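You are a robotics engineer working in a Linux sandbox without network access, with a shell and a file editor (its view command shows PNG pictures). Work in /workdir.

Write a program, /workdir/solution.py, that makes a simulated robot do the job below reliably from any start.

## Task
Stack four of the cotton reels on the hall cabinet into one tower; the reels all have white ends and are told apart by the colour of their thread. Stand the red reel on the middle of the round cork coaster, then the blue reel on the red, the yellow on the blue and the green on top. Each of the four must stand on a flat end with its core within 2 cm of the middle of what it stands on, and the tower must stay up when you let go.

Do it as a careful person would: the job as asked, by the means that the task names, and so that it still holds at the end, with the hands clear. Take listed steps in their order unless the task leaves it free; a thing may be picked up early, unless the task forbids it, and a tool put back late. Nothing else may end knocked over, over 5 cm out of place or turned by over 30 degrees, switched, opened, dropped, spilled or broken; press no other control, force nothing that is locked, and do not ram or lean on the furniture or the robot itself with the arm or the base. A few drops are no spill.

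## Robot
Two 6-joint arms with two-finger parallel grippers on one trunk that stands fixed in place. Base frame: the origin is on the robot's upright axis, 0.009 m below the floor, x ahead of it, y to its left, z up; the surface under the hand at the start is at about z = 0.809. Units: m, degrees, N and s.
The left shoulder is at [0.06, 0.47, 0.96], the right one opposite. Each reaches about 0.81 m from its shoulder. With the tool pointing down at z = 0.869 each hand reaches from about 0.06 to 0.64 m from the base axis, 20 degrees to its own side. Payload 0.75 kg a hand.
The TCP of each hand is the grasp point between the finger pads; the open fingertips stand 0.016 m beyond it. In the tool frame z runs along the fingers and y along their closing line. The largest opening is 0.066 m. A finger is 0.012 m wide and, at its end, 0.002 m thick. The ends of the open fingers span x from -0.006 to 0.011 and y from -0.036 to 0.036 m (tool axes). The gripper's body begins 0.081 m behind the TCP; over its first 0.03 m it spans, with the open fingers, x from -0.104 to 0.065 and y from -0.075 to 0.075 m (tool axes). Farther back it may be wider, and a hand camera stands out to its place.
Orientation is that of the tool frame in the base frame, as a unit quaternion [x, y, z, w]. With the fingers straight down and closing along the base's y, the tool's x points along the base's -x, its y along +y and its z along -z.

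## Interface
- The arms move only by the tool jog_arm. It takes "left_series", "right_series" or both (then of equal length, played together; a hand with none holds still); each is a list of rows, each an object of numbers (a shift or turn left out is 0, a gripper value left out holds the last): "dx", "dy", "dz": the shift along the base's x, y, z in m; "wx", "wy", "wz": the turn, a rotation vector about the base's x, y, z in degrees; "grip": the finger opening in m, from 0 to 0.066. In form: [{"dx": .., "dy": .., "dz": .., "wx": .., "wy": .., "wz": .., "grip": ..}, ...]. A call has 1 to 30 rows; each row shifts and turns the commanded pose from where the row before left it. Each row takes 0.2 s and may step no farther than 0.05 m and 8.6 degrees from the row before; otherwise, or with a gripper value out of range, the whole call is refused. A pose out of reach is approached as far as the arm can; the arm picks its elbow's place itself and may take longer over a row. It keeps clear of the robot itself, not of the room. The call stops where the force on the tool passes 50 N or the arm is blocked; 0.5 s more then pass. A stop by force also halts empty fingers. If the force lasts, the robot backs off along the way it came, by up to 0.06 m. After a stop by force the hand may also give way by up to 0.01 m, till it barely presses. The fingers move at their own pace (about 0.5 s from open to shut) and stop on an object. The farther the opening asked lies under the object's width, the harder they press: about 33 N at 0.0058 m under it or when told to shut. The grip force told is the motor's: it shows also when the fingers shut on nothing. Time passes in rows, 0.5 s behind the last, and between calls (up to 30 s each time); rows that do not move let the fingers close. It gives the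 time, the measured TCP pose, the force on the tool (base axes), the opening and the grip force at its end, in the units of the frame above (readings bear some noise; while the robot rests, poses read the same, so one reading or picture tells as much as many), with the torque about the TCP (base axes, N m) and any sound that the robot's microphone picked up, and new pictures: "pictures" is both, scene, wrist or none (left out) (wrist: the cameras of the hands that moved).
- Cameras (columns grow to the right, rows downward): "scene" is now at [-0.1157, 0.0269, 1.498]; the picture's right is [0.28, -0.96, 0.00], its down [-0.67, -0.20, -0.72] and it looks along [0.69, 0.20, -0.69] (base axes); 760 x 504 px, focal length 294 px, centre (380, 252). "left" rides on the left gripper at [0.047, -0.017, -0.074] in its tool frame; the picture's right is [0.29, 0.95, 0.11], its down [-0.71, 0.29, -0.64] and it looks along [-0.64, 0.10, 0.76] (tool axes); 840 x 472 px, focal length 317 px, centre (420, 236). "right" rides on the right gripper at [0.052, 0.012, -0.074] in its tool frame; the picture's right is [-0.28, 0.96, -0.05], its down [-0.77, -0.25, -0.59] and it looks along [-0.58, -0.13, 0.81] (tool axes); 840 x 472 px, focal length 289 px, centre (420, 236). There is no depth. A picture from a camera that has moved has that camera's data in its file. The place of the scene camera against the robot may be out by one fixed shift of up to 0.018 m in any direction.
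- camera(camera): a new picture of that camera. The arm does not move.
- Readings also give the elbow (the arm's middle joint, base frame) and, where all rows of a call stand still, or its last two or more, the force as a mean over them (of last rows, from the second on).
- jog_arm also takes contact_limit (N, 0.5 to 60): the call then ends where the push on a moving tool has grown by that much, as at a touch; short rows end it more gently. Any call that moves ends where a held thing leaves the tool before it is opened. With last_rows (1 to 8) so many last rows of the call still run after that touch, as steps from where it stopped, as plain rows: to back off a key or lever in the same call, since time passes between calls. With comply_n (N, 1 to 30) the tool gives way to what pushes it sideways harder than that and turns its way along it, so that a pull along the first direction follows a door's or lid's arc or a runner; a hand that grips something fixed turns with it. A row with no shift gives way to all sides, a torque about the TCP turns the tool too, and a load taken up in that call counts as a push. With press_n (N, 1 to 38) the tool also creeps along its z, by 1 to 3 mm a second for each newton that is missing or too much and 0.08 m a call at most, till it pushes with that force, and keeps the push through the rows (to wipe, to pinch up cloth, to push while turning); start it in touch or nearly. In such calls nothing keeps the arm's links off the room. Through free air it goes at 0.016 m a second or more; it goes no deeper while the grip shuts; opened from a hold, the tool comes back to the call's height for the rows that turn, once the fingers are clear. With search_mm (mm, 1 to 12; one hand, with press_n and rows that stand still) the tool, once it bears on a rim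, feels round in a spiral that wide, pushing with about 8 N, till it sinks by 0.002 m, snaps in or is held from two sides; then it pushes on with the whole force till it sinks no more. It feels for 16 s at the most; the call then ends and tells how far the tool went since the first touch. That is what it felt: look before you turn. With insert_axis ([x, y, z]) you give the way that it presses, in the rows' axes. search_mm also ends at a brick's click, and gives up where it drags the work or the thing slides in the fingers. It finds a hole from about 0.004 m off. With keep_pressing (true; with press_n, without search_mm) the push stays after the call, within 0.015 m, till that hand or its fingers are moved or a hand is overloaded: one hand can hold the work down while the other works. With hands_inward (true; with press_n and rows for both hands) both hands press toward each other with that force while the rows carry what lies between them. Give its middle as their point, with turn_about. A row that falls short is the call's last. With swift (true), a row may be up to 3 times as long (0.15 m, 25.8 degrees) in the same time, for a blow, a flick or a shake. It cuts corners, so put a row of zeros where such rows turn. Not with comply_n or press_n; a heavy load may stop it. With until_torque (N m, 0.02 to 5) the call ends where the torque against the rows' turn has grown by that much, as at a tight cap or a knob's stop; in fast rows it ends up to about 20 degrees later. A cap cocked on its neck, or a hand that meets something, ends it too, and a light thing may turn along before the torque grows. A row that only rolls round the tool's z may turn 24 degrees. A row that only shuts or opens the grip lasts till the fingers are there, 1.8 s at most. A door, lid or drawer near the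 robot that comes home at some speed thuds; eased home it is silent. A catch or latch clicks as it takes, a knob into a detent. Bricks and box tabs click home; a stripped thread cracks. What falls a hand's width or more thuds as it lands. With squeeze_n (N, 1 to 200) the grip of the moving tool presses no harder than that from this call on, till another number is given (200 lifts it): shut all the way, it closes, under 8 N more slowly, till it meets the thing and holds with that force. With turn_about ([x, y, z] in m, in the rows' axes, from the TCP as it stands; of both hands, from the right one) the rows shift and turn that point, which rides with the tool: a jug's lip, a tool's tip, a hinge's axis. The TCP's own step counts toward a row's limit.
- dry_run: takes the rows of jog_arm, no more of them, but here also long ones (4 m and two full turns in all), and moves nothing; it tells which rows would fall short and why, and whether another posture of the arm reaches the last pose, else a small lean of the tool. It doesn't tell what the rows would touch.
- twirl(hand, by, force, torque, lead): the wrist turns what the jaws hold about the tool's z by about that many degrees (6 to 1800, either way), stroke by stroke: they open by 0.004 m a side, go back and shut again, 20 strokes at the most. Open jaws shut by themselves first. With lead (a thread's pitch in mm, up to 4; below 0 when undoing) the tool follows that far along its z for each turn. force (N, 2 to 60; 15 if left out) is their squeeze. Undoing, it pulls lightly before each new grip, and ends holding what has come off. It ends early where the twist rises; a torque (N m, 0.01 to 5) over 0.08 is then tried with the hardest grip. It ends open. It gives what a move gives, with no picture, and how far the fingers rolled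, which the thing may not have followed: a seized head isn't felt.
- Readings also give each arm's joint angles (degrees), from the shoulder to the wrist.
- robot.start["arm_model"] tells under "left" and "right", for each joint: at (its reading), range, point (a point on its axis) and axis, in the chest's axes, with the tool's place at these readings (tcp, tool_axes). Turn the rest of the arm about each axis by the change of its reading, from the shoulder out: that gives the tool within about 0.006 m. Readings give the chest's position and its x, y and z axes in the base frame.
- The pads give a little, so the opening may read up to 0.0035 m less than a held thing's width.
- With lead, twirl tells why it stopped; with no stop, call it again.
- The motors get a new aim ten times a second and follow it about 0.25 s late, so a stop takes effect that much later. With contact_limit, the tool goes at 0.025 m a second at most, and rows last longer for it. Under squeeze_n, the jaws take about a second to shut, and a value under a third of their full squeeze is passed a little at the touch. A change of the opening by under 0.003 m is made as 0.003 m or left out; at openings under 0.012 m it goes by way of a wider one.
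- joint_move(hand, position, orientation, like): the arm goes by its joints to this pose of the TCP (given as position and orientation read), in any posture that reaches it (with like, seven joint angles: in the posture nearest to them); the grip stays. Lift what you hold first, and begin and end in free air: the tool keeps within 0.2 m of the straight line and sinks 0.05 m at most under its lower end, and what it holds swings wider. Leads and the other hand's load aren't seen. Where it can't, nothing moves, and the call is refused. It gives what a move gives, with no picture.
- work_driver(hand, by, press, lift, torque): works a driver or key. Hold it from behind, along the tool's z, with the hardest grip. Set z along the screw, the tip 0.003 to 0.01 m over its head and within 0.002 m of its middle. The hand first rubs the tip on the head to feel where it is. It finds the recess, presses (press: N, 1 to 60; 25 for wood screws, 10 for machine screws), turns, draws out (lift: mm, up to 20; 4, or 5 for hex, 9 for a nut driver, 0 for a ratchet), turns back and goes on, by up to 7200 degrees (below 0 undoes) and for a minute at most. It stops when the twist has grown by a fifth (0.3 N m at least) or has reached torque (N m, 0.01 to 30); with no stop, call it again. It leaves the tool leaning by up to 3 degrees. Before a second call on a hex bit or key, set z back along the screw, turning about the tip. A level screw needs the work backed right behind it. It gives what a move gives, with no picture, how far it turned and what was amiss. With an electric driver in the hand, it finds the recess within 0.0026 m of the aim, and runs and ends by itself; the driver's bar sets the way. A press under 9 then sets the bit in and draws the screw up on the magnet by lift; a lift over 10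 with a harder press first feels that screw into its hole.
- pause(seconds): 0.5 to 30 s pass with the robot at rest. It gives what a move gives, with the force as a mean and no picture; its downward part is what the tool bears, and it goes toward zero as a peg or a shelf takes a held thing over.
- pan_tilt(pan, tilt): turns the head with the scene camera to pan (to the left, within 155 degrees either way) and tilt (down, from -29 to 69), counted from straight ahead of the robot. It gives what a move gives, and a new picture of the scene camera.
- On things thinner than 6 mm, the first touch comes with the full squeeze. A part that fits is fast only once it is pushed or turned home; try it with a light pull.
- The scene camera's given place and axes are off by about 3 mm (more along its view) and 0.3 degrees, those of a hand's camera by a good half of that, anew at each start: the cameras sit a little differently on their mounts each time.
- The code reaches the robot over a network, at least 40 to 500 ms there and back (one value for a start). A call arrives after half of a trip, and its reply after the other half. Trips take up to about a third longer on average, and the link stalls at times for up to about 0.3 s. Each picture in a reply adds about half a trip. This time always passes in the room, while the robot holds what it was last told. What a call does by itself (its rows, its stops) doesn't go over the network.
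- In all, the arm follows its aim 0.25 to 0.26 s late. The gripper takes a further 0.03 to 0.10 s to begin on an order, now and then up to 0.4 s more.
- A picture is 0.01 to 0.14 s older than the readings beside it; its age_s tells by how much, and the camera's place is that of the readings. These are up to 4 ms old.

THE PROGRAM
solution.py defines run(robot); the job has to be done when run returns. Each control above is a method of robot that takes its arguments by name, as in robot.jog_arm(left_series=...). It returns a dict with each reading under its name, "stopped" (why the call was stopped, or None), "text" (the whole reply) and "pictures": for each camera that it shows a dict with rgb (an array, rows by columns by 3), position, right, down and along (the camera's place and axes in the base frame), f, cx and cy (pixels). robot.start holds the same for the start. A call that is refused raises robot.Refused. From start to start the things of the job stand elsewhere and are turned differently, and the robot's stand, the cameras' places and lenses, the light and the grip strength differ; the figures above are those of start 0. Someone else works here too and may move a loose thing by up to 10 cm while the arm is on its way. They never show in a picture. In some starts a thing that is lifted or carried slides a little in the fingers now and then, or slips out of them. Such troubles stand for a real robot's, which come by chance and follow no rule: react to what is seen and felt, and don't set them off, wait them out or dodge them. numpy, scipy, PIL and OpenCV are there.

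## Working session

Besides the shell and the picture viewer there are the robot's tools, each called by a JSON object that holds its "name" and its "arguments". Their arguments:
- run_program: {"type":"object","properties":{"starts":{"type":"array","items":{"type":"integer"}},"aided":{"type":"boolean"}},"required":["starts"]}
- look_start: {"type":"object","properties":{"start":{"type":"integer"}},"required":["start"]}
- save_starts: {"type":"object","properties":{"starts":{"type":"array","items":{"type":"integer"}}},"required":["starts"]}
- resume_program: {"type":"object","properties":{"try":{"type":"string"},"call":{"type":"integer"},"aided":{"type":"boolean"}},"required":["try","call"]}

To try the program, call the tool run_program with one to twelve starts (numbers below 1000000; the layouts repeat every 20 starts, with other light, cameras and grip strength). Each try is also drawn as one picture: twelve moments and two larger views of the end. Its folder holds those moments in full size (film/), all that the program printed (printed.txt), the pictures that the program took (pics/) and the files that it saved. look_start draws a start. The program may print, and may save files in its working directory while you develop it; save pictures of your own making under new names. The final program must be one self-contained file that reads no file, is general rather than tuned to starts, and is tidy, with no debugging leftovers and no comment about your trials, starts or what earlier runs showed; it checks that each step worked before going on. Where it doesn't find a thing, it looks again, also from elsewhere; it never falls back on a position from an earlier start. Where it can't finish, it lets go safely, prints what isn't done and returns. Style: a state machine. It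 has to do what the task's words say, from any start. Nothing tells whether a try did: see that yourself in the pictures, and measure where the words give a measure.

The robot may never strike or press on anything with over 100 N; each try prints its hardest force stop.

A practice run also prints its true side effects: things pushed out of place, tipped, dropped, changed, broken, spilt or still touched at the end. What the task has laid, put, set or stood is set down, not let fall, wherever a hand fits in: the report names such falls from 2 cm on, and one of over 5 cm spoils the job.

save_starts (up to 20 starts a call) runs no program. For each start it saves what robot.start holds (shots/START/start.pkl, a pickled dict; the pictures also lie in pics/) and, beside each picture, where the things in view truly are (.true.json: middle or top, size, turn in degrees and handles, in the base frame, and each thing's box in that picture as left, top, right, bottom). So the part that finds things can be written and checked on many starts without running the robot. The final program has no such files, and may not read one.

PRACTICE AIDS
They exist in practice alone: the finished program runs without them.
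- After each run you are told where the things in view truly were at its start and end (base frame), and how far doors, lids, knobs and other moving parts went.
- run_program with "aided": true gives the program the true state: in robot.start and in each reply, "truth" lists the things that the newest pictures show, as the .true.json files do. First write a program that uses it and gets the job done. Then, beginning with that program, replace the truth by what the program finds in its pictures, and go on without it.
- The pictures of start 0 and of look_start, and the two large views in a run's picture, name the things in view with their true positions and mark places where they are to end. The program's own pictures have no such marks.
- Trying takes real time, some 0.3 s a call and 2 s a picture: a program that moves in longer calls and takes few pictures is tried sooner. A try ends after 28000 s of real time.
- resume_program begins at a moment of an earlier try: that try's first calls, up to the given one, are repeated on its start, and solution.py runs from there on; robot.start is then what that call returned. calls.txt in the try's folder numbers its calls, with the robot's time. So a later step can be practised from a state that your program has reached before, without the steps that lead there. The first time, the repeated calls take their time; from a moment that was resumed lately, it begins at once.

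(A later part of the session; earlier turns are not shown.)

```bash
cd /workdir && cat dev/p0_head.py dev/p1_vision.py
```

```text
"""Stack the red, blue, yellow and green cotton reels on the cork coaster.

The scene camera maps the cabinet top. A planner chooses the hand and a slanted
grasp that is in reach and clear of everything else. At that slant the hand
camera sees both the held reel and what it is to stand on, so grasping and
setting down are steered by sight. The class Job at the end is the state machine.
"""
from dataclasses import dataclass
from enum import Enum, auto
from itertools import product

import cv2
import numpy as np
from scipy import ndimage
from scipy.spatial import cKDTree
from scipy.spatial.transform import Rotation

ORDER = ("red", "blue", "yellow", "green")
HANDS = ("left", "right")
UP = np.array([0.0, 0.0, 1.0])
RING = np.array([[np.cos(a), np.sin(a), 0] for a in np.radians(range(0, 360, 5))])

# Sizes of the things, m.
REEL_HEIGHT = 0.030
HALF = REEL_HEIGHT / 2
END_RADIUS = 0.0147
END_THICKNESS = 0.003
THREAD_RADIUS = 0.0135
COASTER_RADIUS = 0.05
COASTER_THICKNESS = 0.006
ROUGH_HEIGHT = 0.80     # plane of the scene camera's map; the hand cameras measure the real one

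# Colours are log ratios (red against cyan, green against blue), balanced on the wood.
WOOD = np.array([0.30, 0.24])
WOOD_HUE = 38
# Thread: hue and its tolerance in degrees; the saturation where it begins to count, and in full.
THREADS = {"red": (-3, 22, 0.25, 0.9), "blue": (220, 25, 0.2, 0.75),
           "yellow": (56, 11, 0.5, 0.9), "green": (149, 24, 0.2, 0.75)}
# Least scores of a reel's outline: in the scene camera; in a hand camera, fair and beyond doubt.
FAR_FIT, FAIR_FIT, GOOD_FIT = 0.3, 0.33, 0.55

# Grasping: openings (m), squeeze (N), height of the TCP over a reel's centre (m).
WIDE, NARROW, SQUEEZE, GRASP_RISE = 0.066, 0.046, 20, 0.009
PITCH_RANGE = (-30, 50)             # slants at which the gripper's body stays off the top
SWIVELS = np.arange(-75, 76, 15)    # turns away from the line from the shoulder
SAFE_LEAN = 27                      # a reel let go at this lean settles on its end
WALL_GAP = 0.01                     # between the cabinet and the wall

RANDOM = np.random.default_rng(0)


# ---------------------------------------------------------------- geometry

def norm(v):
    return np.linalg.norm(v, axis=-1)


def unit(v):
    return v / (norm(v)[..., None] + 1e-12)


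def flat(v):
    """The horizontal part of a vector."""
    return v * np.array([1.0, 1.0, 0.0])


def angle(a, b):
    return np.degrees(np.arccos(np.clip(unit(a) @ unit(b), -1, 1)))


def turn(rotation_vector):
    return Rotation.from_rotvec(rotation_vector, degrees=True).as_matrix()


def turn_between(a, b):
    """The least rotation that takes direction a to direction b."""
    return turn(unit(np.cross(a, b)) * angle(a, b))


def frame_around(direction):
    """Three orthonormal rows, the last of which is the direction."""
    last = unit(direction)
    first = unit(np.cross(last, np.eye(3)[np.argmin(abs(last))]))
    return np.array([first, np.cross(last, first), last])


def level_grid(within, step):
    """Horizontal offsets that fill a square."""
    line = step * np.arange(-round(within / step), round(within / step) + 1)
    return np.stack(np.meshgrid(line, line, [0.0]), -1).reshape(-1, 3)


def ramp(x, zero, one):
    return np.clip((x - zero) / (one - zero), 0, 1)


def maximise(score, start, spread, rounds=12, count=200):
    """Cross-entropy search; score rates a batch of parameter rows."""
    mean, cover = np.array(start, float), np.diag(np.square(spread) + 1e-14)
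    for _ in range(rounds):
        steps = RANDOM.standard_normal((count, len(mean))) @ np.linalg.cholesky(cover).T
        steps[0] = 0
        best = steps[np.argsort(-score(mean + steps))[:count // 8]]
        mean = mean + best.mean(0)
        cover = 0.15 * cover + 0.4 * best.T @ best / len(best) + 0.45 * np.cov(best.T)
    return mean


# ---------------------------------------------------------------- pictures

class View:
    """One picture with its camera, and the maps that are derived from it."""

    def __init__(self, picture, far=False):
        self.far = far
        self.place = np.array(picture["position"], float)
        self.axes = np.array([picture[k] for k in ("right", "down", "along")], float)
        self.f = picture["f"]
        self.middle = np.array([picture["cx"], picture["cy"]]) - 0.5
        self.rgb = cv2.GaussianBlur(np.asarray(picture["rgb"], np.float32), (0, 0),
                                    0.4 if far else 0.7)
        self.light = np.log(self.rgb.mean(2) + 8)
        r, g, b = np.moveaxis(np.log(self.rgb + 8), 2, 0)
        self.colour = np.dstack([r - (g + b) / 2, 0.866 * (g - b)])
        self.colour += WOOD - self.wood_colour()
        self.saturation = norm(self.colour)
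        self.hue = np.degrees(np.arctan2(self.colour[..., 1], self.colour[..., 0]))
        self.maps = {}

    def wood_colour(self):
        x, y = np.meshgrid(np.arange(0.22, 0.6, 0.004), np.arange(-0.4, 0.45, 0.004))
        pixels = self.project(np.stack([x, y, np.full_like(x, ROUGH_HEIGHT)], -1))
        colours = self.sample(self.colour, pixels)[self.sample(self.light, pixels) > 4.0]
        warm = colours[(colours.min(1) > 0) & (norm(colours) < 0.6)]
        return np.median(warm, 0) if len(warm) > 100 else 0.65 * WOOD

    def project(self, points):
        local = (points - self.place) @ self.axes.T
        return self.middle + self.f * local[..., :2] / np.maximum(local[..., 2:], 1e-3)

    def ray(self, pixels):
        """Directions through the pixels, of unit depth."""
        return (pixels - self.middle) / self.f @ self.axes[:2] + self.axes[2]

    def on_plane(self, pixels, height):
        rays = self.ray(pixels)
        return self.place + rays * (height - self.place[2]) / np.minimum(rays[..., 2:], -1e-3)

    def scale(self, point):
        """Pixels per metre at a point."""
        return self.f / max((point - self.place) @ self.axes[2], 0.03)

    def visible(self, hidden_by=None):
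        """A mask of the picture without its border and without a reel in the foreground."""
        mask = np.zeros_like(self.light)
        mask[4:-4, 4:-4] = 1
        if hidden_by is not None:
            corners = self.project(hidden_by.points(0.0005)).round().astype(np.int32)
            cv2.fillConvexPoly(mask, cv2.convexHull(corners), 0)
        return mask

    @staticmethod
    def sample(image, pixels):
        """The image's values at a two-dimensional array of pixels; zero outside."""
        return cv2.remap(image, np.clip(pixels, -9, 9999).astype(np.float32), None,
                         cv2.INTER_LINEAR)

    def cached(self, key, make):
        if key not in self.maps:
            self.maps[key] = make().astype(np.float32)
        return self.maps[key]

    def darkness(self):
        """How much darker than its surroundings each pixel is."""
        return self.cached("dark", lambda: np.log(
            cv2.medianBlur(self.rgb.mean(2).astype(np.uint8), 25) + 8.0) - self.light)

    def likeness(self, colour):
        """How much each pixel looks like a thread, a white end, cork or wood: 0 to 1."""
        def near_hue(hue, width):
            return ramp(abs((self.hue - hue + 180) % 360 - 180), 1.3 * width, 0.8 * width)

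        def make():
            if colour == "white":
                lit = ramp(self.darkness(), 0.3, 0.05) if self.far else ramp(self.light, 3.1, 3.6)
                return ramp(self.saturation, 0.33, 0.15) * lit
            if colour == "wood":
                return near_hue(WOOD_HUE, 18) * ramp(self.saturation, 0.12, 0.24)
            if colour == "cork":
                return near_hue(WOOD_HUE, 10) * ramp(self.saturation - norm(WOOD), 0, 0.17)
            hue, width, pale, full = THREADS[colour]
            if self.far:    # small patches are washed out, but stand out by being dark
                return (near_hue(hue, max(width, 22)) * ramp(self.saturation, 0.17, 0.4)
                        * ramp(self.darkness(), 0.1, 0.35))
            lit = ramp(self.rgb.max(2), 12, 40) if colour == "blue" else 1   # not the fingers
            return near_hue(hue, width) * ramp(self.saturation, pale, full) * lit
        return self.cached(colour, make)

    def slope(self, colour, blur):
        """Gradient of a likeness, scaled so that a clean border gives 1."""
        def make():
            rows, columns = np.gradient(cv2.GaussianBlur(self.likeness(colour), (0, 0), blur))
            return np.dstack([columns, rows]) * 2.5 * np.hypot(blur, 0.8)
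        return self.cached((colour, blur), make)

    def contrast(self, pixels, normals):
        """Strength of the picture's edges across the normals, whatever their colours."""
        def make():
            v, u = np.gradient(8 * np.sqrt(self.rgb + 8), axis=(0, 1))
            return np.dstack([(u * u).mean(2), (u * v).mean(2), (v * v).mean(2)])
        uu, uv, vv = np.moveaxis(self.sample(self.cached("edges", make), pixels), -1, 0)
        u, v = normals[..., 0], normals[..., 1]
        return 0.5 * np.log1p(abs(uu * u * u + 2 * uv * u * v + vv * v * v))

    def patches(self, colour, least):
        """Middle and area of each patch of a thread's colour, largest first."""
        mask = (self.likeness(colour) > 0.5).astype(np.uint8)
        if not self.far:
            mask = cv2.morphologyEx(mask, cv2.MORPH_OPEN, np.ones((3, 3), np.uint8))
        _, _, stats, middles = cv2.connectedComponentsWithStats(mask)
        found = [(m, s[cv2.CC_STAT_AREA]) for m, s in zip(middles[1:], stats[1:])]
        return sorted((p for p in found if p[1] >= least), key=lambda p: -p[1])


# ---------------------------------------------------------------- reels in a picture

@dataclass
class Reel:
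    colour: str
    centre: np.ndarray
    axis: np.ndarray
    score: float = 0.0

    @property
    def upright(self):
        return abs(self.axis[2]) > 0.75

    def points(self, grow=0.0):
        """Points round the ends and the waist."""
        around, height = np.meshgrid(np.radians(np.arange(0, 360, 22.5)), [-1, 0, 1])
        radius = END_RADIUS + grow
        local = np.stack([radius * np.cos(around), radius * np.sin(around),
                          (HALF + grow) * height], -1)
        return self.centre + local.reshape(-1, 3) @ frame_around(self.axis)

    def moved(self, shift, rotation=np.eye(3)):
        """This reel turned about the origin, then shifted."""
        return Reel(self.colour, rotation @ self.centre + shift, rotation @ self.axis, self.score)


# The stretches of a reel's outline: the thread's borders with the near and the far
# end, the thread's two sides, and the rim of the near end against the background.
BORDERS, SIDES, RIM = slice(0, 28), slice(28, 40), slice(40, 60)


def outline(view, centres, axes):
    """Pixels and inward normals along the outlines of a batch of reels."""
    sight = view.place - centres
    along = (sight * axes).sum(-1, keepdims=True)
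    across = sight - along * axes
    axes = np.where(along < 0, -axes, axes)
    front = unit(across)
    side = np.cross(axes, front)
    limb = np.arccos(np.minimum(THREAD_RADIUS / (norm(across) + 1e-9), 1))[:, None]
    inner = HALF - END_THICKNESS
    heights = np.linspace(-0.9 * inner, 0.4 * inner, 7)

    def arc(first, last, count=15):
        return np.radians(np.linspace(first, last, count))[None]

    pixels, normals = [], []
    for radius, around, height in ((END_RADIUS, arc(55, -55), inner),
                                   (THREAD_RADIUS, arc(-70, 70), -inner),
                                   (THREAD_RADIUS, limb, heights),
                                   (THREAD_RADIUS, -limb, heights[::-1]),
                                   (END_RADIUS, arc(66, 90, 4), inner),
                                   (END_RADIUS, arc(-90, -66, 4), inner),
                                   (END_RADIUS, arc(90, 270), HALF)):
        line = view.project(centres[:, None] + np.reshape(height, (1, -1, 1)) * axes[:, None]
                            + radius * np.cos(around)[..., None] * front[:, None]
                            + radius * np.sin(around)[..., None] * side[:, None])
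        pixels.append((line[:, 1:] + line[:, :-1]) / 2)
        normals.append(unit(np.diff(line, axis=1))[..., ::-1] * [1, -1])
    return np.concatenate(pixels, 1), np.concatenate(normals, 1)


def agreement(view, colour, pixels, normals, blur):
    """How well the colours change across each outline point as a reel's would: up to 1."""
    thread = (view.sample(view.slope(colour, blur), pixels) * normals).sum(-1)
    white = (view.sample(view.slope("white", blur), pixels) * normals).sum(-1)
    fits = 0.65 * thread - 0.35 * white
    fits[:, SIDES] = thread[:, SIDES]
    fits[:, RIM] = white[:, RIM]
    return fits


def fit_reel(view, guess, slack, lean, hidden_by=None, keep_distance=False):
    """Fit a reel's outline to a close picture, within about slack (m) and lean (degrees)."""
    shifts = frame_around(guess.centre - view.place)
    leans = frame_around(guess.axis)[:2]
    lean = np.radians(lean)
    scale = view.scale(guess.centre)
    depth = 0 if keep_distance else norm(guess.centre - view.place) / REEL_HEIGHT
    doubt = np.array([2 * slack, 2 * slack, 2 * slack, lean, lean])
    visible = view.visible(hidden_by)

    def pose(x):
        return guess.centre + x[:, :3] @ shifts, unit(guess.axis + x[:, 3:] @ leans)

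    def score(x, blur, sharp):
        pixels, normals = outline(view, *pose(x))
        fits = agreement(view, guess.colour, pixels, normals, blur) * view.sample(visible, pixels)
        if sharp is not None:
            fits[:, SIDES] *= 0.3     # sheen and shade falsify the colour there
            fits = 0.6 * sharp * (fits + view.contrast(pixels, normals))
        return fits.mean(1) - 0.01 * np.square(x / doubt).sum(1)

    def refine(x, reach, sharp=None):
        blur, sway = max(1.0, round(0.6 * reach * scale)), min(lean, 40 * reach)
        spread = [reach, reach, min(reach, 0.003) * depth, sway, sway]
        return maximise(lambda rows: score(rows, blur, sharp), x, spread)

    x = refine(refine(np.zeros(5), slack), 0.0016)
    x = refine(x, 0.0007, view.sample(visible, outline(view, *pose(x[None]))[0]))
    centres, axes = pose(x[None])
    pixels, normals = outline(view, centres, axes)
    weights = view.sample(visible, pixels)
    weights[:, RIM] *= 0.4
    fits = agreement(view, guess.colour, pixels, normals, max(1.0, round(0.0006 * scale)))
    return Reel(guess.colour, centres[0], axes[0], (fits * weights).sum() / max(weights.sum(), 24))


def search_reel(view, expected, within, hidden_by=None):
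    """Find a reel, standing or lying, in a close picture near where it is expected."""
    attitudes = [(expected.axis, 6), (UP, 6)] + [(axis, 15) for axis in RING[:len(RING) // 2:6]]
    best = None
    for middle, area in view.patches(expected.colour, 40)[:8]:
        centre = view.on_plane(middle, expected.centre[2])
        share = area / (2 * THREAD_RADIUS * view.scale(centre)) ** 2
        if norm(centre - expected.centre) > within + 0.03 or not 0.08 < share < 4:
            continue
        for axis, lean in attitudes:
            thread = outline(view, centre[None], axis[None])[0][0, :RIM.start].mean(0)
            reel = Reel(expected.colour, view.on_plane(2 * middle - thread, centre[2]), axis)
            for slack in (0.008, 0.003):
                reel = fit_reel(view, reel, slack, lean, hidden_by)
            near = norm(reel.centre - expected.centre) < within
            if near and reel.score > (best.score if best else FAIR_FIT):
                best = reel
                if best.score > GOOD_FIT:
                    return best
    return best


def match_far_reel(view, colour, centre, axes, within=0.012, rim=True):
    """The best match of a reel in a distant picture, on a level grid about a centre."""
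    centres = centre + level_grid(within, 0.0015)
    best = None
    for axis in axes:
        pixels, normals = outline(view, centres, np.tile(axis, (len(centres), 1)))
        scores = agreement(view, colour, pixels, normals, 0.9)[:, :None if rim else RIM.start]
        scores = scores.mean(1)
        if best is None or scores.max() > best.score:
            best = Reel(colour, centres[scores.argmax()], axis, scores.max())
    return best


# ---------------------------------------------------------------- the coaster in a picture

def find_coaster(view, expected, within, hidden_by=None):
    """The middle of the coaster's top face, or None."""
    visible = view.visible(hidden_by) * (view.light > 3.5)
    visible = cv2.erode(cv2.dilate(visible, np.ones((5, 5))), np.ones((7, 7)))
    cork = view.likeness("cork") * visible

    def corkiness(centres, radii):
        offsets = np.concatenate([COASTER_RADIUS * r * RING[::4] for r in radii])
        pixels = view.project(centres[:, None] + offsets)
        return view.sample(cork, pixels).sum(1) / (view.sample(visible, pixels).sum(1) + 4)

    centres = expected + level_grid(within, 0.005)
    rough = corkiness(centres, (0.3, 0.6, 0.85)) - corkiness(centres, (1.2, 1.4))
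    guess = centres[rough.argmax()]
    shifts = np.eye(3) if view.far else frame_around(guess - view.place)

    def rim(x):
        """The outline runs round the top face behind, and round the foot in front."""
        front = (view.place - guess) @ RING.T > COASTER_RADIUS
        rise = COASTER_RADIUS * x[:, 3:] @ RING[:, :2].T - COASTER_THICKNESS * front
        points = (guess + x[:, :3] @ shifts)[:, None] + COASTER_RADIUS * RING + rise[..., None] * UP
        pixels = view.project(points)
        ahead = view.project(points + 0.001 * np.cross(UP, RING))
        return pixels, unit(ahead - pixels)[..., ::-1] * [1, -1]

    def score(x, reach, weights, sharp=0.0):
        pixels, normals = rim(x)
        slope = view.slope("cork", max(1.0, round(0.5 * reach * view.scale(guess))))
        fits = (view.sample(slope, pixels) * normals).sum(-1) + sharp * view.contrast(pixels, normals)
        return ((fits * weights).sum(1) / max(weights.sum(), len(RING) / 3)
                - 0.01 * np.square(x[:, 3:] / 0.03).sum(1))

    x = np.zeros(5)
    for reach, sharp in ((0.007, 0.0), (0.003, 0.1), (0.001, 0.4)):
        weights = view.sample(visible, rim(x[None])[0])
        spread = reach * np.array([1, 1, 0, 0, 0] if view.far else [1, 1, 2, 6, 6])
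        x = maximise(lambda rows: score(rows, reach, weights, sharp), x, spread)
    find_coaster.last = (rough.max(), score(x[None], 0.003, weights)[0])
    return guess + x[:3] @ shifts if score(x[None], 0.003, weights)[0] > 0.3 else None


# ---------------------------------------------------------------- the map of the cabinet top

class Map:
    """What the scene camera shows of the cabinet top, laid out at ROUGH_HEIGHT."""

    MIDDLE = np.array([0.4, 0.0, ROUGH_HEIGHT])

    def __init__(self, view):
        self.view = view
        self.find_edges(view)
        self.find_tower(view, find_coaster(view, self.MIDDLE + COASTER_THICKNESS * UP, 0.35))
        self.candidates = {c: self.find_loose(view, c) for c in ORDER[len(self.tower):]}
        self.find_clutter(view)

    def find_edges(self, view):
        """The back edge, along which the wall runs, and the front edge."""
        depths, lengths = np.arange(0.15, 0.8, 0.002), np.arange(-0.35, 0.4, 0.01)

        def profile(image, normal):
            points = depths[:, None, None] * normal + lengths[:, None] * np.cross(UP, normal)
            return view.sample(image, view.project(points + ROUGH_HEIGHT * UP))

        normals = [turn(UP * yaw)[:, 0] for yaw in np.arange(-15, 15.1, 0.5)]
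        drops = np.array([-ndimage.gaussian_filter1d(
            profile(view.likeness("wood"), n).mean(1), 1.5, order=1) for n in normals])
        best, at = np.unravel_index(drops.argmax(), drops.shape)
        self.to_wall, self.back = normals[best], depths[at]
        rise = np.median(ndimage.gaussian_filter1d(
            profile(view.light, self.to_wall), 1.5, axis=0, order=1), axis=1)
        steps = depths[(rise > 0.03) & (depths < self.back - 0.2)]
        self.front = steps.max() if len(steps) else self.back - 0.3

    def on_top(self, points, margin=0.0):
        depth = points @ self.to_wall
        return (depth > self.front + margin) & (depth < self.back - margin)

    def find_tower(self, view, coaster):
        """The reels that stand on the coaster in the right order."""
        self.coaster, self.tower = coaster, []
        if self.coaster is None:
            return
        centre = self.coaster + HALF * UP
        for colour in ORDER:
            reel = match_far_reel(view, colour, centre, [UP], 0.015, rim=False)
            if reel.score < FAR_FIT:
                break
            self.tower.append(reel)
            centre = reel.centre + REEL_HEIGHT * UP

    def find_loose(self, view, colour):
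        """The places where a loose reel of this colour may be, best first."""
        lying = RING[:len(RING) // 2:3]
        found = []
        for middle, area in view.patches(colour, 8):
            centre = view.on_plane(middle, ROUGH_HEIGHT + HALF)
            if (self.on_top(centre, -0.015) and abs(centre[1]) < 0.6
                    and area < 1.5 * (REEL_HEIGHT * view.scale(centre)) ** 2):
                standing = match_far_reel(view, colour, centre, [UP], 0.018)
                fallen = match_far_reel(view, colour, centre, lying, 0.009)
                found.append(standing if standing.score > 0.85 * fallen.score else fallen)
        return sorted((r for r in found if r.score > FAR_FIT), key=lambda r: -r.score)

    def find_clutter(self, view):
        """Ground points of whatever is neither wood nor cork."""
        points = (self.MIDDLE + level_grid(0.54, 0.006)).reshape(181, 181, 3)
        other = view.sample(view.likeness("wood"), view.project(points)) < 0.3
        self.clutter = points[ndimage.binary_opening(other & self.on_top(points, 0.008),
                                                     np.ones((2, 2)))]

    def clutter_without(self, reels):
        """The clutter that is not accounted for by these reels."""
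        free = np.prod([self.view.visible(reel) for reel in reels], axis=0)
        free = cv2.erode(free, np.ones((7, 7)))
        return self.clutter[self.view.sample(free, self.view.project(self.clutter)[None])[0] > 0.5]
```

```bash
cd /workdir && cat dev/p2_arm.py
```

```text
# ---------------------------------------------------------------- the arms

class Setback(Exception):
    """A step did not work; the state machine recovers from it."""


def tool_axes(yaw, pitch):
    """Tool axes (columns) for fingers that slant by pitch from the vertical towards yaw."""
    return turn(UP * yaw) @ turn([0, -pitch, 0]) @ np.diag([-1.0, 1.0, -1.0])


class Arm:
    """One arm. Its readings are corrected by the tilt that its camera has measured."""

    RISING_LEAD = 0.022     # how far the command runs ahead of a rising hand

    def __init__(self, robot, side):
        self.robot, self.side = robot, side
        model = robot.start["arm_model"][side]
        shoulder, elbow, wrist = (np.array(model["point"][i]) for i in (1, 3, 5))
        self.upper, self.fore = norm(elbow - shoulder), norm(wrist - elbow)
        self.hand = norm(np.array(model["tcp"]) - wrist)
        self.shoulder = shoulder + robot.start["chest position"]
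        self.tilt = np.eye(3)
        self.offset = np.zeros(3)   # from the map to this arm's readings
        self.calibrated = False
        self.lead = 0.0             # commanded height above the reached one
        self.view = None
        self.read(robot.start)
        self.camera = self.to_tool(self.view.place)
        self.camera_body = self.to_tool(self.view.place - 0.01 * self.view.axes[2])

    def read(self, reply):
        self.position = np.array(reply[f"{self.side}_position"], float)
        self.axes = self.tilt @ Rotation.from_quat(reply[f"{self.side}_orientation"]).as_matrix()
        self.opening = reply[f"{self.side}_gripper_width"]
        if self.side in (reply.get("pictures") or {}):
            self.view = View(reply["pictures"][self.side])
            self.tilt_view(self.tilt)

    def tilt_view(self, rotation):
        self.view.place = self.position + rotation @ (self.view.place - self.position)
        self.view.axes = self.view.axes @ rotation.T

    def level_on(self, reel):
        """Take a standing reel as a plumb line; gives the reel in the corrected frame."""
        if angle(reel.axis, UP) > 9:
            return reel
        rotation = turn_between(reel.axis, UP)
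        self.tilt, self.axes = rotation @ self.tilt, rotation @ self.axes
        self.tilt_view(rotation)
        return reel.moved(-self.position).moved(self.position, rotation)

    def to_tool(self, point):
        return (point - self.position) @ self.axes

    def heading(self, point):
        return np.degrees(np.arctan2(*(point - self.shoulder)[1::-1]))

    def run(self, rows, look=False, **options):
        reply = self.robot.jog_arm(**{f"{self.side}_series": rows},
                                   pictures="wrist" if look else "none", **options)
        aimed = self.position[2] + self.lead + sum(row.get("dz", 0) for row in rows)
        self.read(reply)
        self.lead = float(np.clip(aimed - self.position[2], -0.012, 0.028))
        if reply["stopped"]:
            self.lead = 0.0
            raise Setback(f"the {self.side} arm was stopped: {reply['stopped']}")

    def look(self):
        self.run([{"dx": 0.0}], look=True)

    def nudge(self, shift, axes=None, speed=0.03, look=False):
        """Shift the command, turn the tool to the given axes, and let the arm settle."""
        spin = np.zeros(3)
        if axes is not None:
            spin = Rotation.from_matrix(axes @ self.axes.T).as_rotvec(degrees=True)
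        count = int(np.clip(np.ceil(max(norm(shift) / (0.2 * speed), norm(spin) / 5)), 1, 27))
        row = dict(zip(("dx", "dy", "dz", "wx", "wy", "wz"), (np.r_[shift, spin] / count).tolist()))
        self.run([row] * count + [{"dx": 0.0}] * (3 if look else 1), look)

    def go(self, position, axes=None, speed=0.12, look=False):
        """Move to a place, taking up the joints' play when the hand turns up or down."""
        shift = position - self.position
        if shift[2] > 0.005:
            shift[2] += max(self.RISING_LEAD - self.lead, 0)
        elif shift[2] < -0.005:
            shift[2] -= max(self.lead, 0)
        else:
            shift[2] += 0.005 - self.lead
        self.nudge(shift, axes, speed, look)

    def rise_to(self, height, look=False):
        if height > self.position[2] + 0.005 or look:
            self.go(flat(self.position) + UP * max(height, self.position[2]), speed=0.09, look=look)

    def grip(self, opening):
        self.run([{"grip": float(opening)}, {"dx": 0.0}, {"dx": 0.0}], squeeze_n=SQUEEZE)

    def park(self, back=0.0):
        """Draw the hand aside, out of the scene camera's way."""
        place = np.array([0.28 - back, 0.9 * self.shoulder[1], ROUGH_HEIGHT + 0.28 + back])
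        if norm(place - self.position) > 0.03:
            self.rise_to(ROUGH_HEIGHT + 0.2)
            self.go(place, tool_axes(self.heading(place), 15), speed=0.2)

    def strain(self, position, axes):
        """A cost for stretching the arm or twisting its wrist; infinite out of reach."""
        fingers = axes[:, 2]
        wrist = position - self.hand * fingers - self.shoulder
        distance = norm(wrist)
        spare = self.upper + self.fore - distance
        if spare < 0.012 or norm(flat(wrist)) < 0.12:
            return np.inf
        droop = np.arccos((distance ** 2 + self.fore ** 2 - self.upper ** 2)
                          / (2 * distance * self.fore))
        elbow_axis = unit(np.cross(UP, wrist))
        forearm = turn(elbow_axis * np.degrees(droop)) @ unit(wrist)
        wrist_axis = np.cross(forearm, fingers)
        bend, roll = angle(forearm, fingers), angle(wrist_axis, elbow_axis)
        if bend > 118 or roll > 140 or angle(wrist_axis, axes[:, 1]) > 150:
            return np.inf
        return 3 * ramp(spare, 0.045, 0.012) ** 2 + 2 * ramp(bend, 16, 0) + ramp(roll, 70, 140)

    def boxes(self, opening):
        """The gripper as boxes in the tool frame: lower and upper corners."""
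        inner = opening / 2
        boxes = [((-0.022, -0.076, -0.108), (0.022, 0.076, -0.079)),
                 ((-0.036, -0.03, -0.24), (0.036, 0.03, -0.1)),
                 ((-0.105, -0.024, -0.135), (-0.03, 0.024, -0.082)),
                 (self.camera_body - 0.011, self.camera_body + 0.011)]
        for x0, x1, thick, z0, z1 in ((-0.006, 0.007, 0.003, 0.008, 0.016),
                                      (-0.008, 0.014, 0.007, -0.004, 0.008),
                                      (-0.011, 0.022, 0.013, -0.02, -0.004),
                                      (-0.014, 0.031, 0.02, -0.036, -0.02),
                                      (-0.019, 0.036, 0.028, -0.08, -0.036)):
            boxes += [((x0, inner, z0), (x1, inner + thick, z1)),
                      ((x0, -inner - thick, z0), (x1, -inner, z1))]
        return np.array(boxes)


# ---------------------------------------------------------------- planning

@dataclass
class Pose:
    """A tool pose on the map, with the opening of the fingers there and its cost."""
    position: np.ndarray
    axes: np.ndarray
    opening: float
    cost: float


@dataclass
class Plan:
    arm: Arm
    grasp: Pose
    goal: np.ndarray    # the point on the map on which the reel is to rest
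    to_tower: bool
    stand: bool = True  # False: a lying reel is only moved to where there is room


def best_of(poses):
    return min((p for p in poses if np.isfinite(p.cost)), key=lambda p: p.cost, default=None)


class Planner:
    """Chooses how to move one reel among the other things on the map."""

    CORNERS = np.array(list(product((0, 1), repeat=3)))

    def __init__(self, chart, reel, others, stacked):
        self.map, self.reel, self.stacked = chart, reel, stacked
        self.others = others
        ground = chart.clutter_without([reel] + others)
        self.ground = ground
        self.solid = np.concatenate([ground + UP * h for h in (0.01, 0.022, 0.033)]
                                    + [r.points() for r in others])
        self.maybe = np.concatenate([ground[::3] + UP * h for h in (0.06, 0.09, 0.12)])

    def tower_top(self):
        if self.stacked:
            return self.map.tower[self.stacked - 1].centre + HALF * UP
        return self.map.coaster

    @staticmethod
    def distance(points, position, axes, boxes):
        local = (points[norm(points - position) < 0.2] - position) @ axes
        outside = np.maximum(boxes[:, None, 0] - local, local - boxes[:, None, 1])
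        return norm(np.maximum(outside, 0)).min(initial=1.0)

    def rate(self, arm, position, axes, opening):
        """Cost a pose, together with the way to it along the fingers."""
        way = [position - axes[:, 2] * back for back in (0, 0.025, 0.05, 0.1)]
        cost = max(arm.strain(p + arm.offset, axes) for p in (way[0], way[2], way[0] + 0.04 * UP))
        if np.isfinite(cost):
            boxes = arm.boxes(opening)
            corners = position + boxes[:, self.CORNERS, range(3)].reshape(-1, 3) @ axes.T
            room = min(self.map.back + WALL_GAP - (corners @ self.map.to_wall).max(),
                       *(self.distance(self.solid, p, axes, boxes) for p in way))
            cost += 8 * ramp(room, 0.025, 0) ** 2 if room > 0.003 else np.inf
            cost += 0.5 * ramp(self.distance(self.maybe, position, axes, boxes), 0.02, 0)
            swivel = angle(axes[:, 1], tool_axes(arm.heading(position), 0)[:, 1])
            slant = angle(axes[:, 2], -UP)
            cost += (swivel / 50) ** 2 + ((slant - 25) / 15) ** 2 + 1.5 * (opening < WIDE)
        return Pose(position, axes, opening, cost)

    def grasp(self, arm, pitch, yaws):
        """The best grasp with this pitch, or None."""
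        poses = []
        for yaw, opening in product(yaws, (WIDE, NARROW)):
            axes = tool_axes(yaw, pitch)
            poses.append(self.rate(arm, grasp_point(self.reel, axes), axes, opening))
        return best_of(poses)

    def release(self, arm, centre, up, goal, lean=0.0):
        """The best pose to set a held reel (centre and up in the tool frame) on a goal."""
        poses = []
        for x, _, z in (up, -up):
            level = np.degrees(np.arctan2(-x, -z))
            pitch = np.clip(level, *PITCH_RANGE)
            if abs(pitch - level) > lean + 0.1:
                continue
            for swivel, opening in product(SWIVELS, (WIDE, NARROW)):
                axes = tool_axes(arm.heading(goal) + swivel, pitch)
                position = goal + UP * depth_below(axes @ up) - axes @ centre
                poses.append(self.rate(arm, position, axes, opening))
                poses[-1].cost += (abs(pitch - level) / 12) ** 2
        return best_of(poses)

    def transfer(self, arms, goal, to_tower, stand=True):
        """The cheapest plan that brings the reel to a goal, or None."""
        options = []
        along = np.degrees(np.arctan2(self.reel.axis[1], self.reel.axis[0]))
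        for arm in arms:
            if self.reel.upright:
                pitches, yaws = range(15, 51, 5), arm.heading(self.reel.centre) + SWIVELS
            elif stand:
                pitches, yaws = (-30, -22, -14, 42, 50), along + np.array([0, 180])
            else:
                pitches, yaws = (0, 15, 30, 45), along + np.array([0, 90, 180, 270])
            for pitch in pitches:
                grasp = self.grasp(arm, pitch, yaws)
                if grasp is None:
                    continue
                up = self.reel.axis if stand and not self.reel.upright else UP
                release = self.release(arm, (self.reel.centre - grasp.position) @ grasp.axes,
                                       up @ grasp.axes, goal, 0 if to_tower else SAFE_LEAN)
                if release is not None:
                    options.append((grasp.cost + release.cost,
                                    Plan(arm, grasp, goal, to_tower, stand)))
        return min(options, key=lambda o: o[0])[1] if options else None

    def free_spots(self, near):
        """Roomy places on the bare top, best first."""
        spots = Map.MIDDLE + level_grid(0.24, 0.02)
        spots = spots[self.map.on_top(spots, 0.06)
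                      & (norm(flat(spots - self.map.coaster)) > COASTER_RADIUS + 0.035)]
        room = cKDTree(self.solid[:, :2]).query(spots[:, :2])[0]
        wall = self.map.back - spots @ self.map.to_wall
        merit = np.minimum(room, 0.12) + np.minimum(wall, 0.16) - 0.3 * norm(flat(spots - near))
        chosen = []
        for i in np.argsort(-merit):
            if room[i] > 0.04 and all(norm(spots[i] - other) > 0.05 for other in chosen):
                chosen.append(spots[i])
        return chosen[:6]

    def plan(self, arms, to_tower):
        """Straight to the tower if that can be done, else to a free spot on the way there."""
        if to_tower and self.reel.upright:
            plan = self.transfer(arms, self.tower_top(), True)
            if plan:
                return plan
        spots = self.free_spots(Map.MIDDLE if self.reel.upright else self.reel.centre)
        for stand, spot in product((True, False), spots):
            plan = self.transfer(arms, spot, False, stand)
            if plan:
                return plan
        return None

    def travel_height(self, start, end):
        """A height of the TCP at which hand and load clear all that stands near a path."""
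        path = np.linspace(start[:2], end[:2], 20)
        near = cKDTree(path).query(self.solid[:, :2])[0] < 0.13
        return self.solid[near, 2].max(initial=ROUGH_HEIGHT + COASTER_THICKNESS) + 0.055


def grasp_point(reel, axes):
    """Where the TCP goes: high enough for the fingertips to stay off the ground."""
    return reel.centre + GRASP_RISE * (UP if reel.upright else axes[:, 2] / axes[2, 2])


def depth_below(axis):
    """How far a reel with this axis reaches below its centre."""
    return HALF * abs(axis[2]) + END_RADIUS * norm(axis[:2])
```

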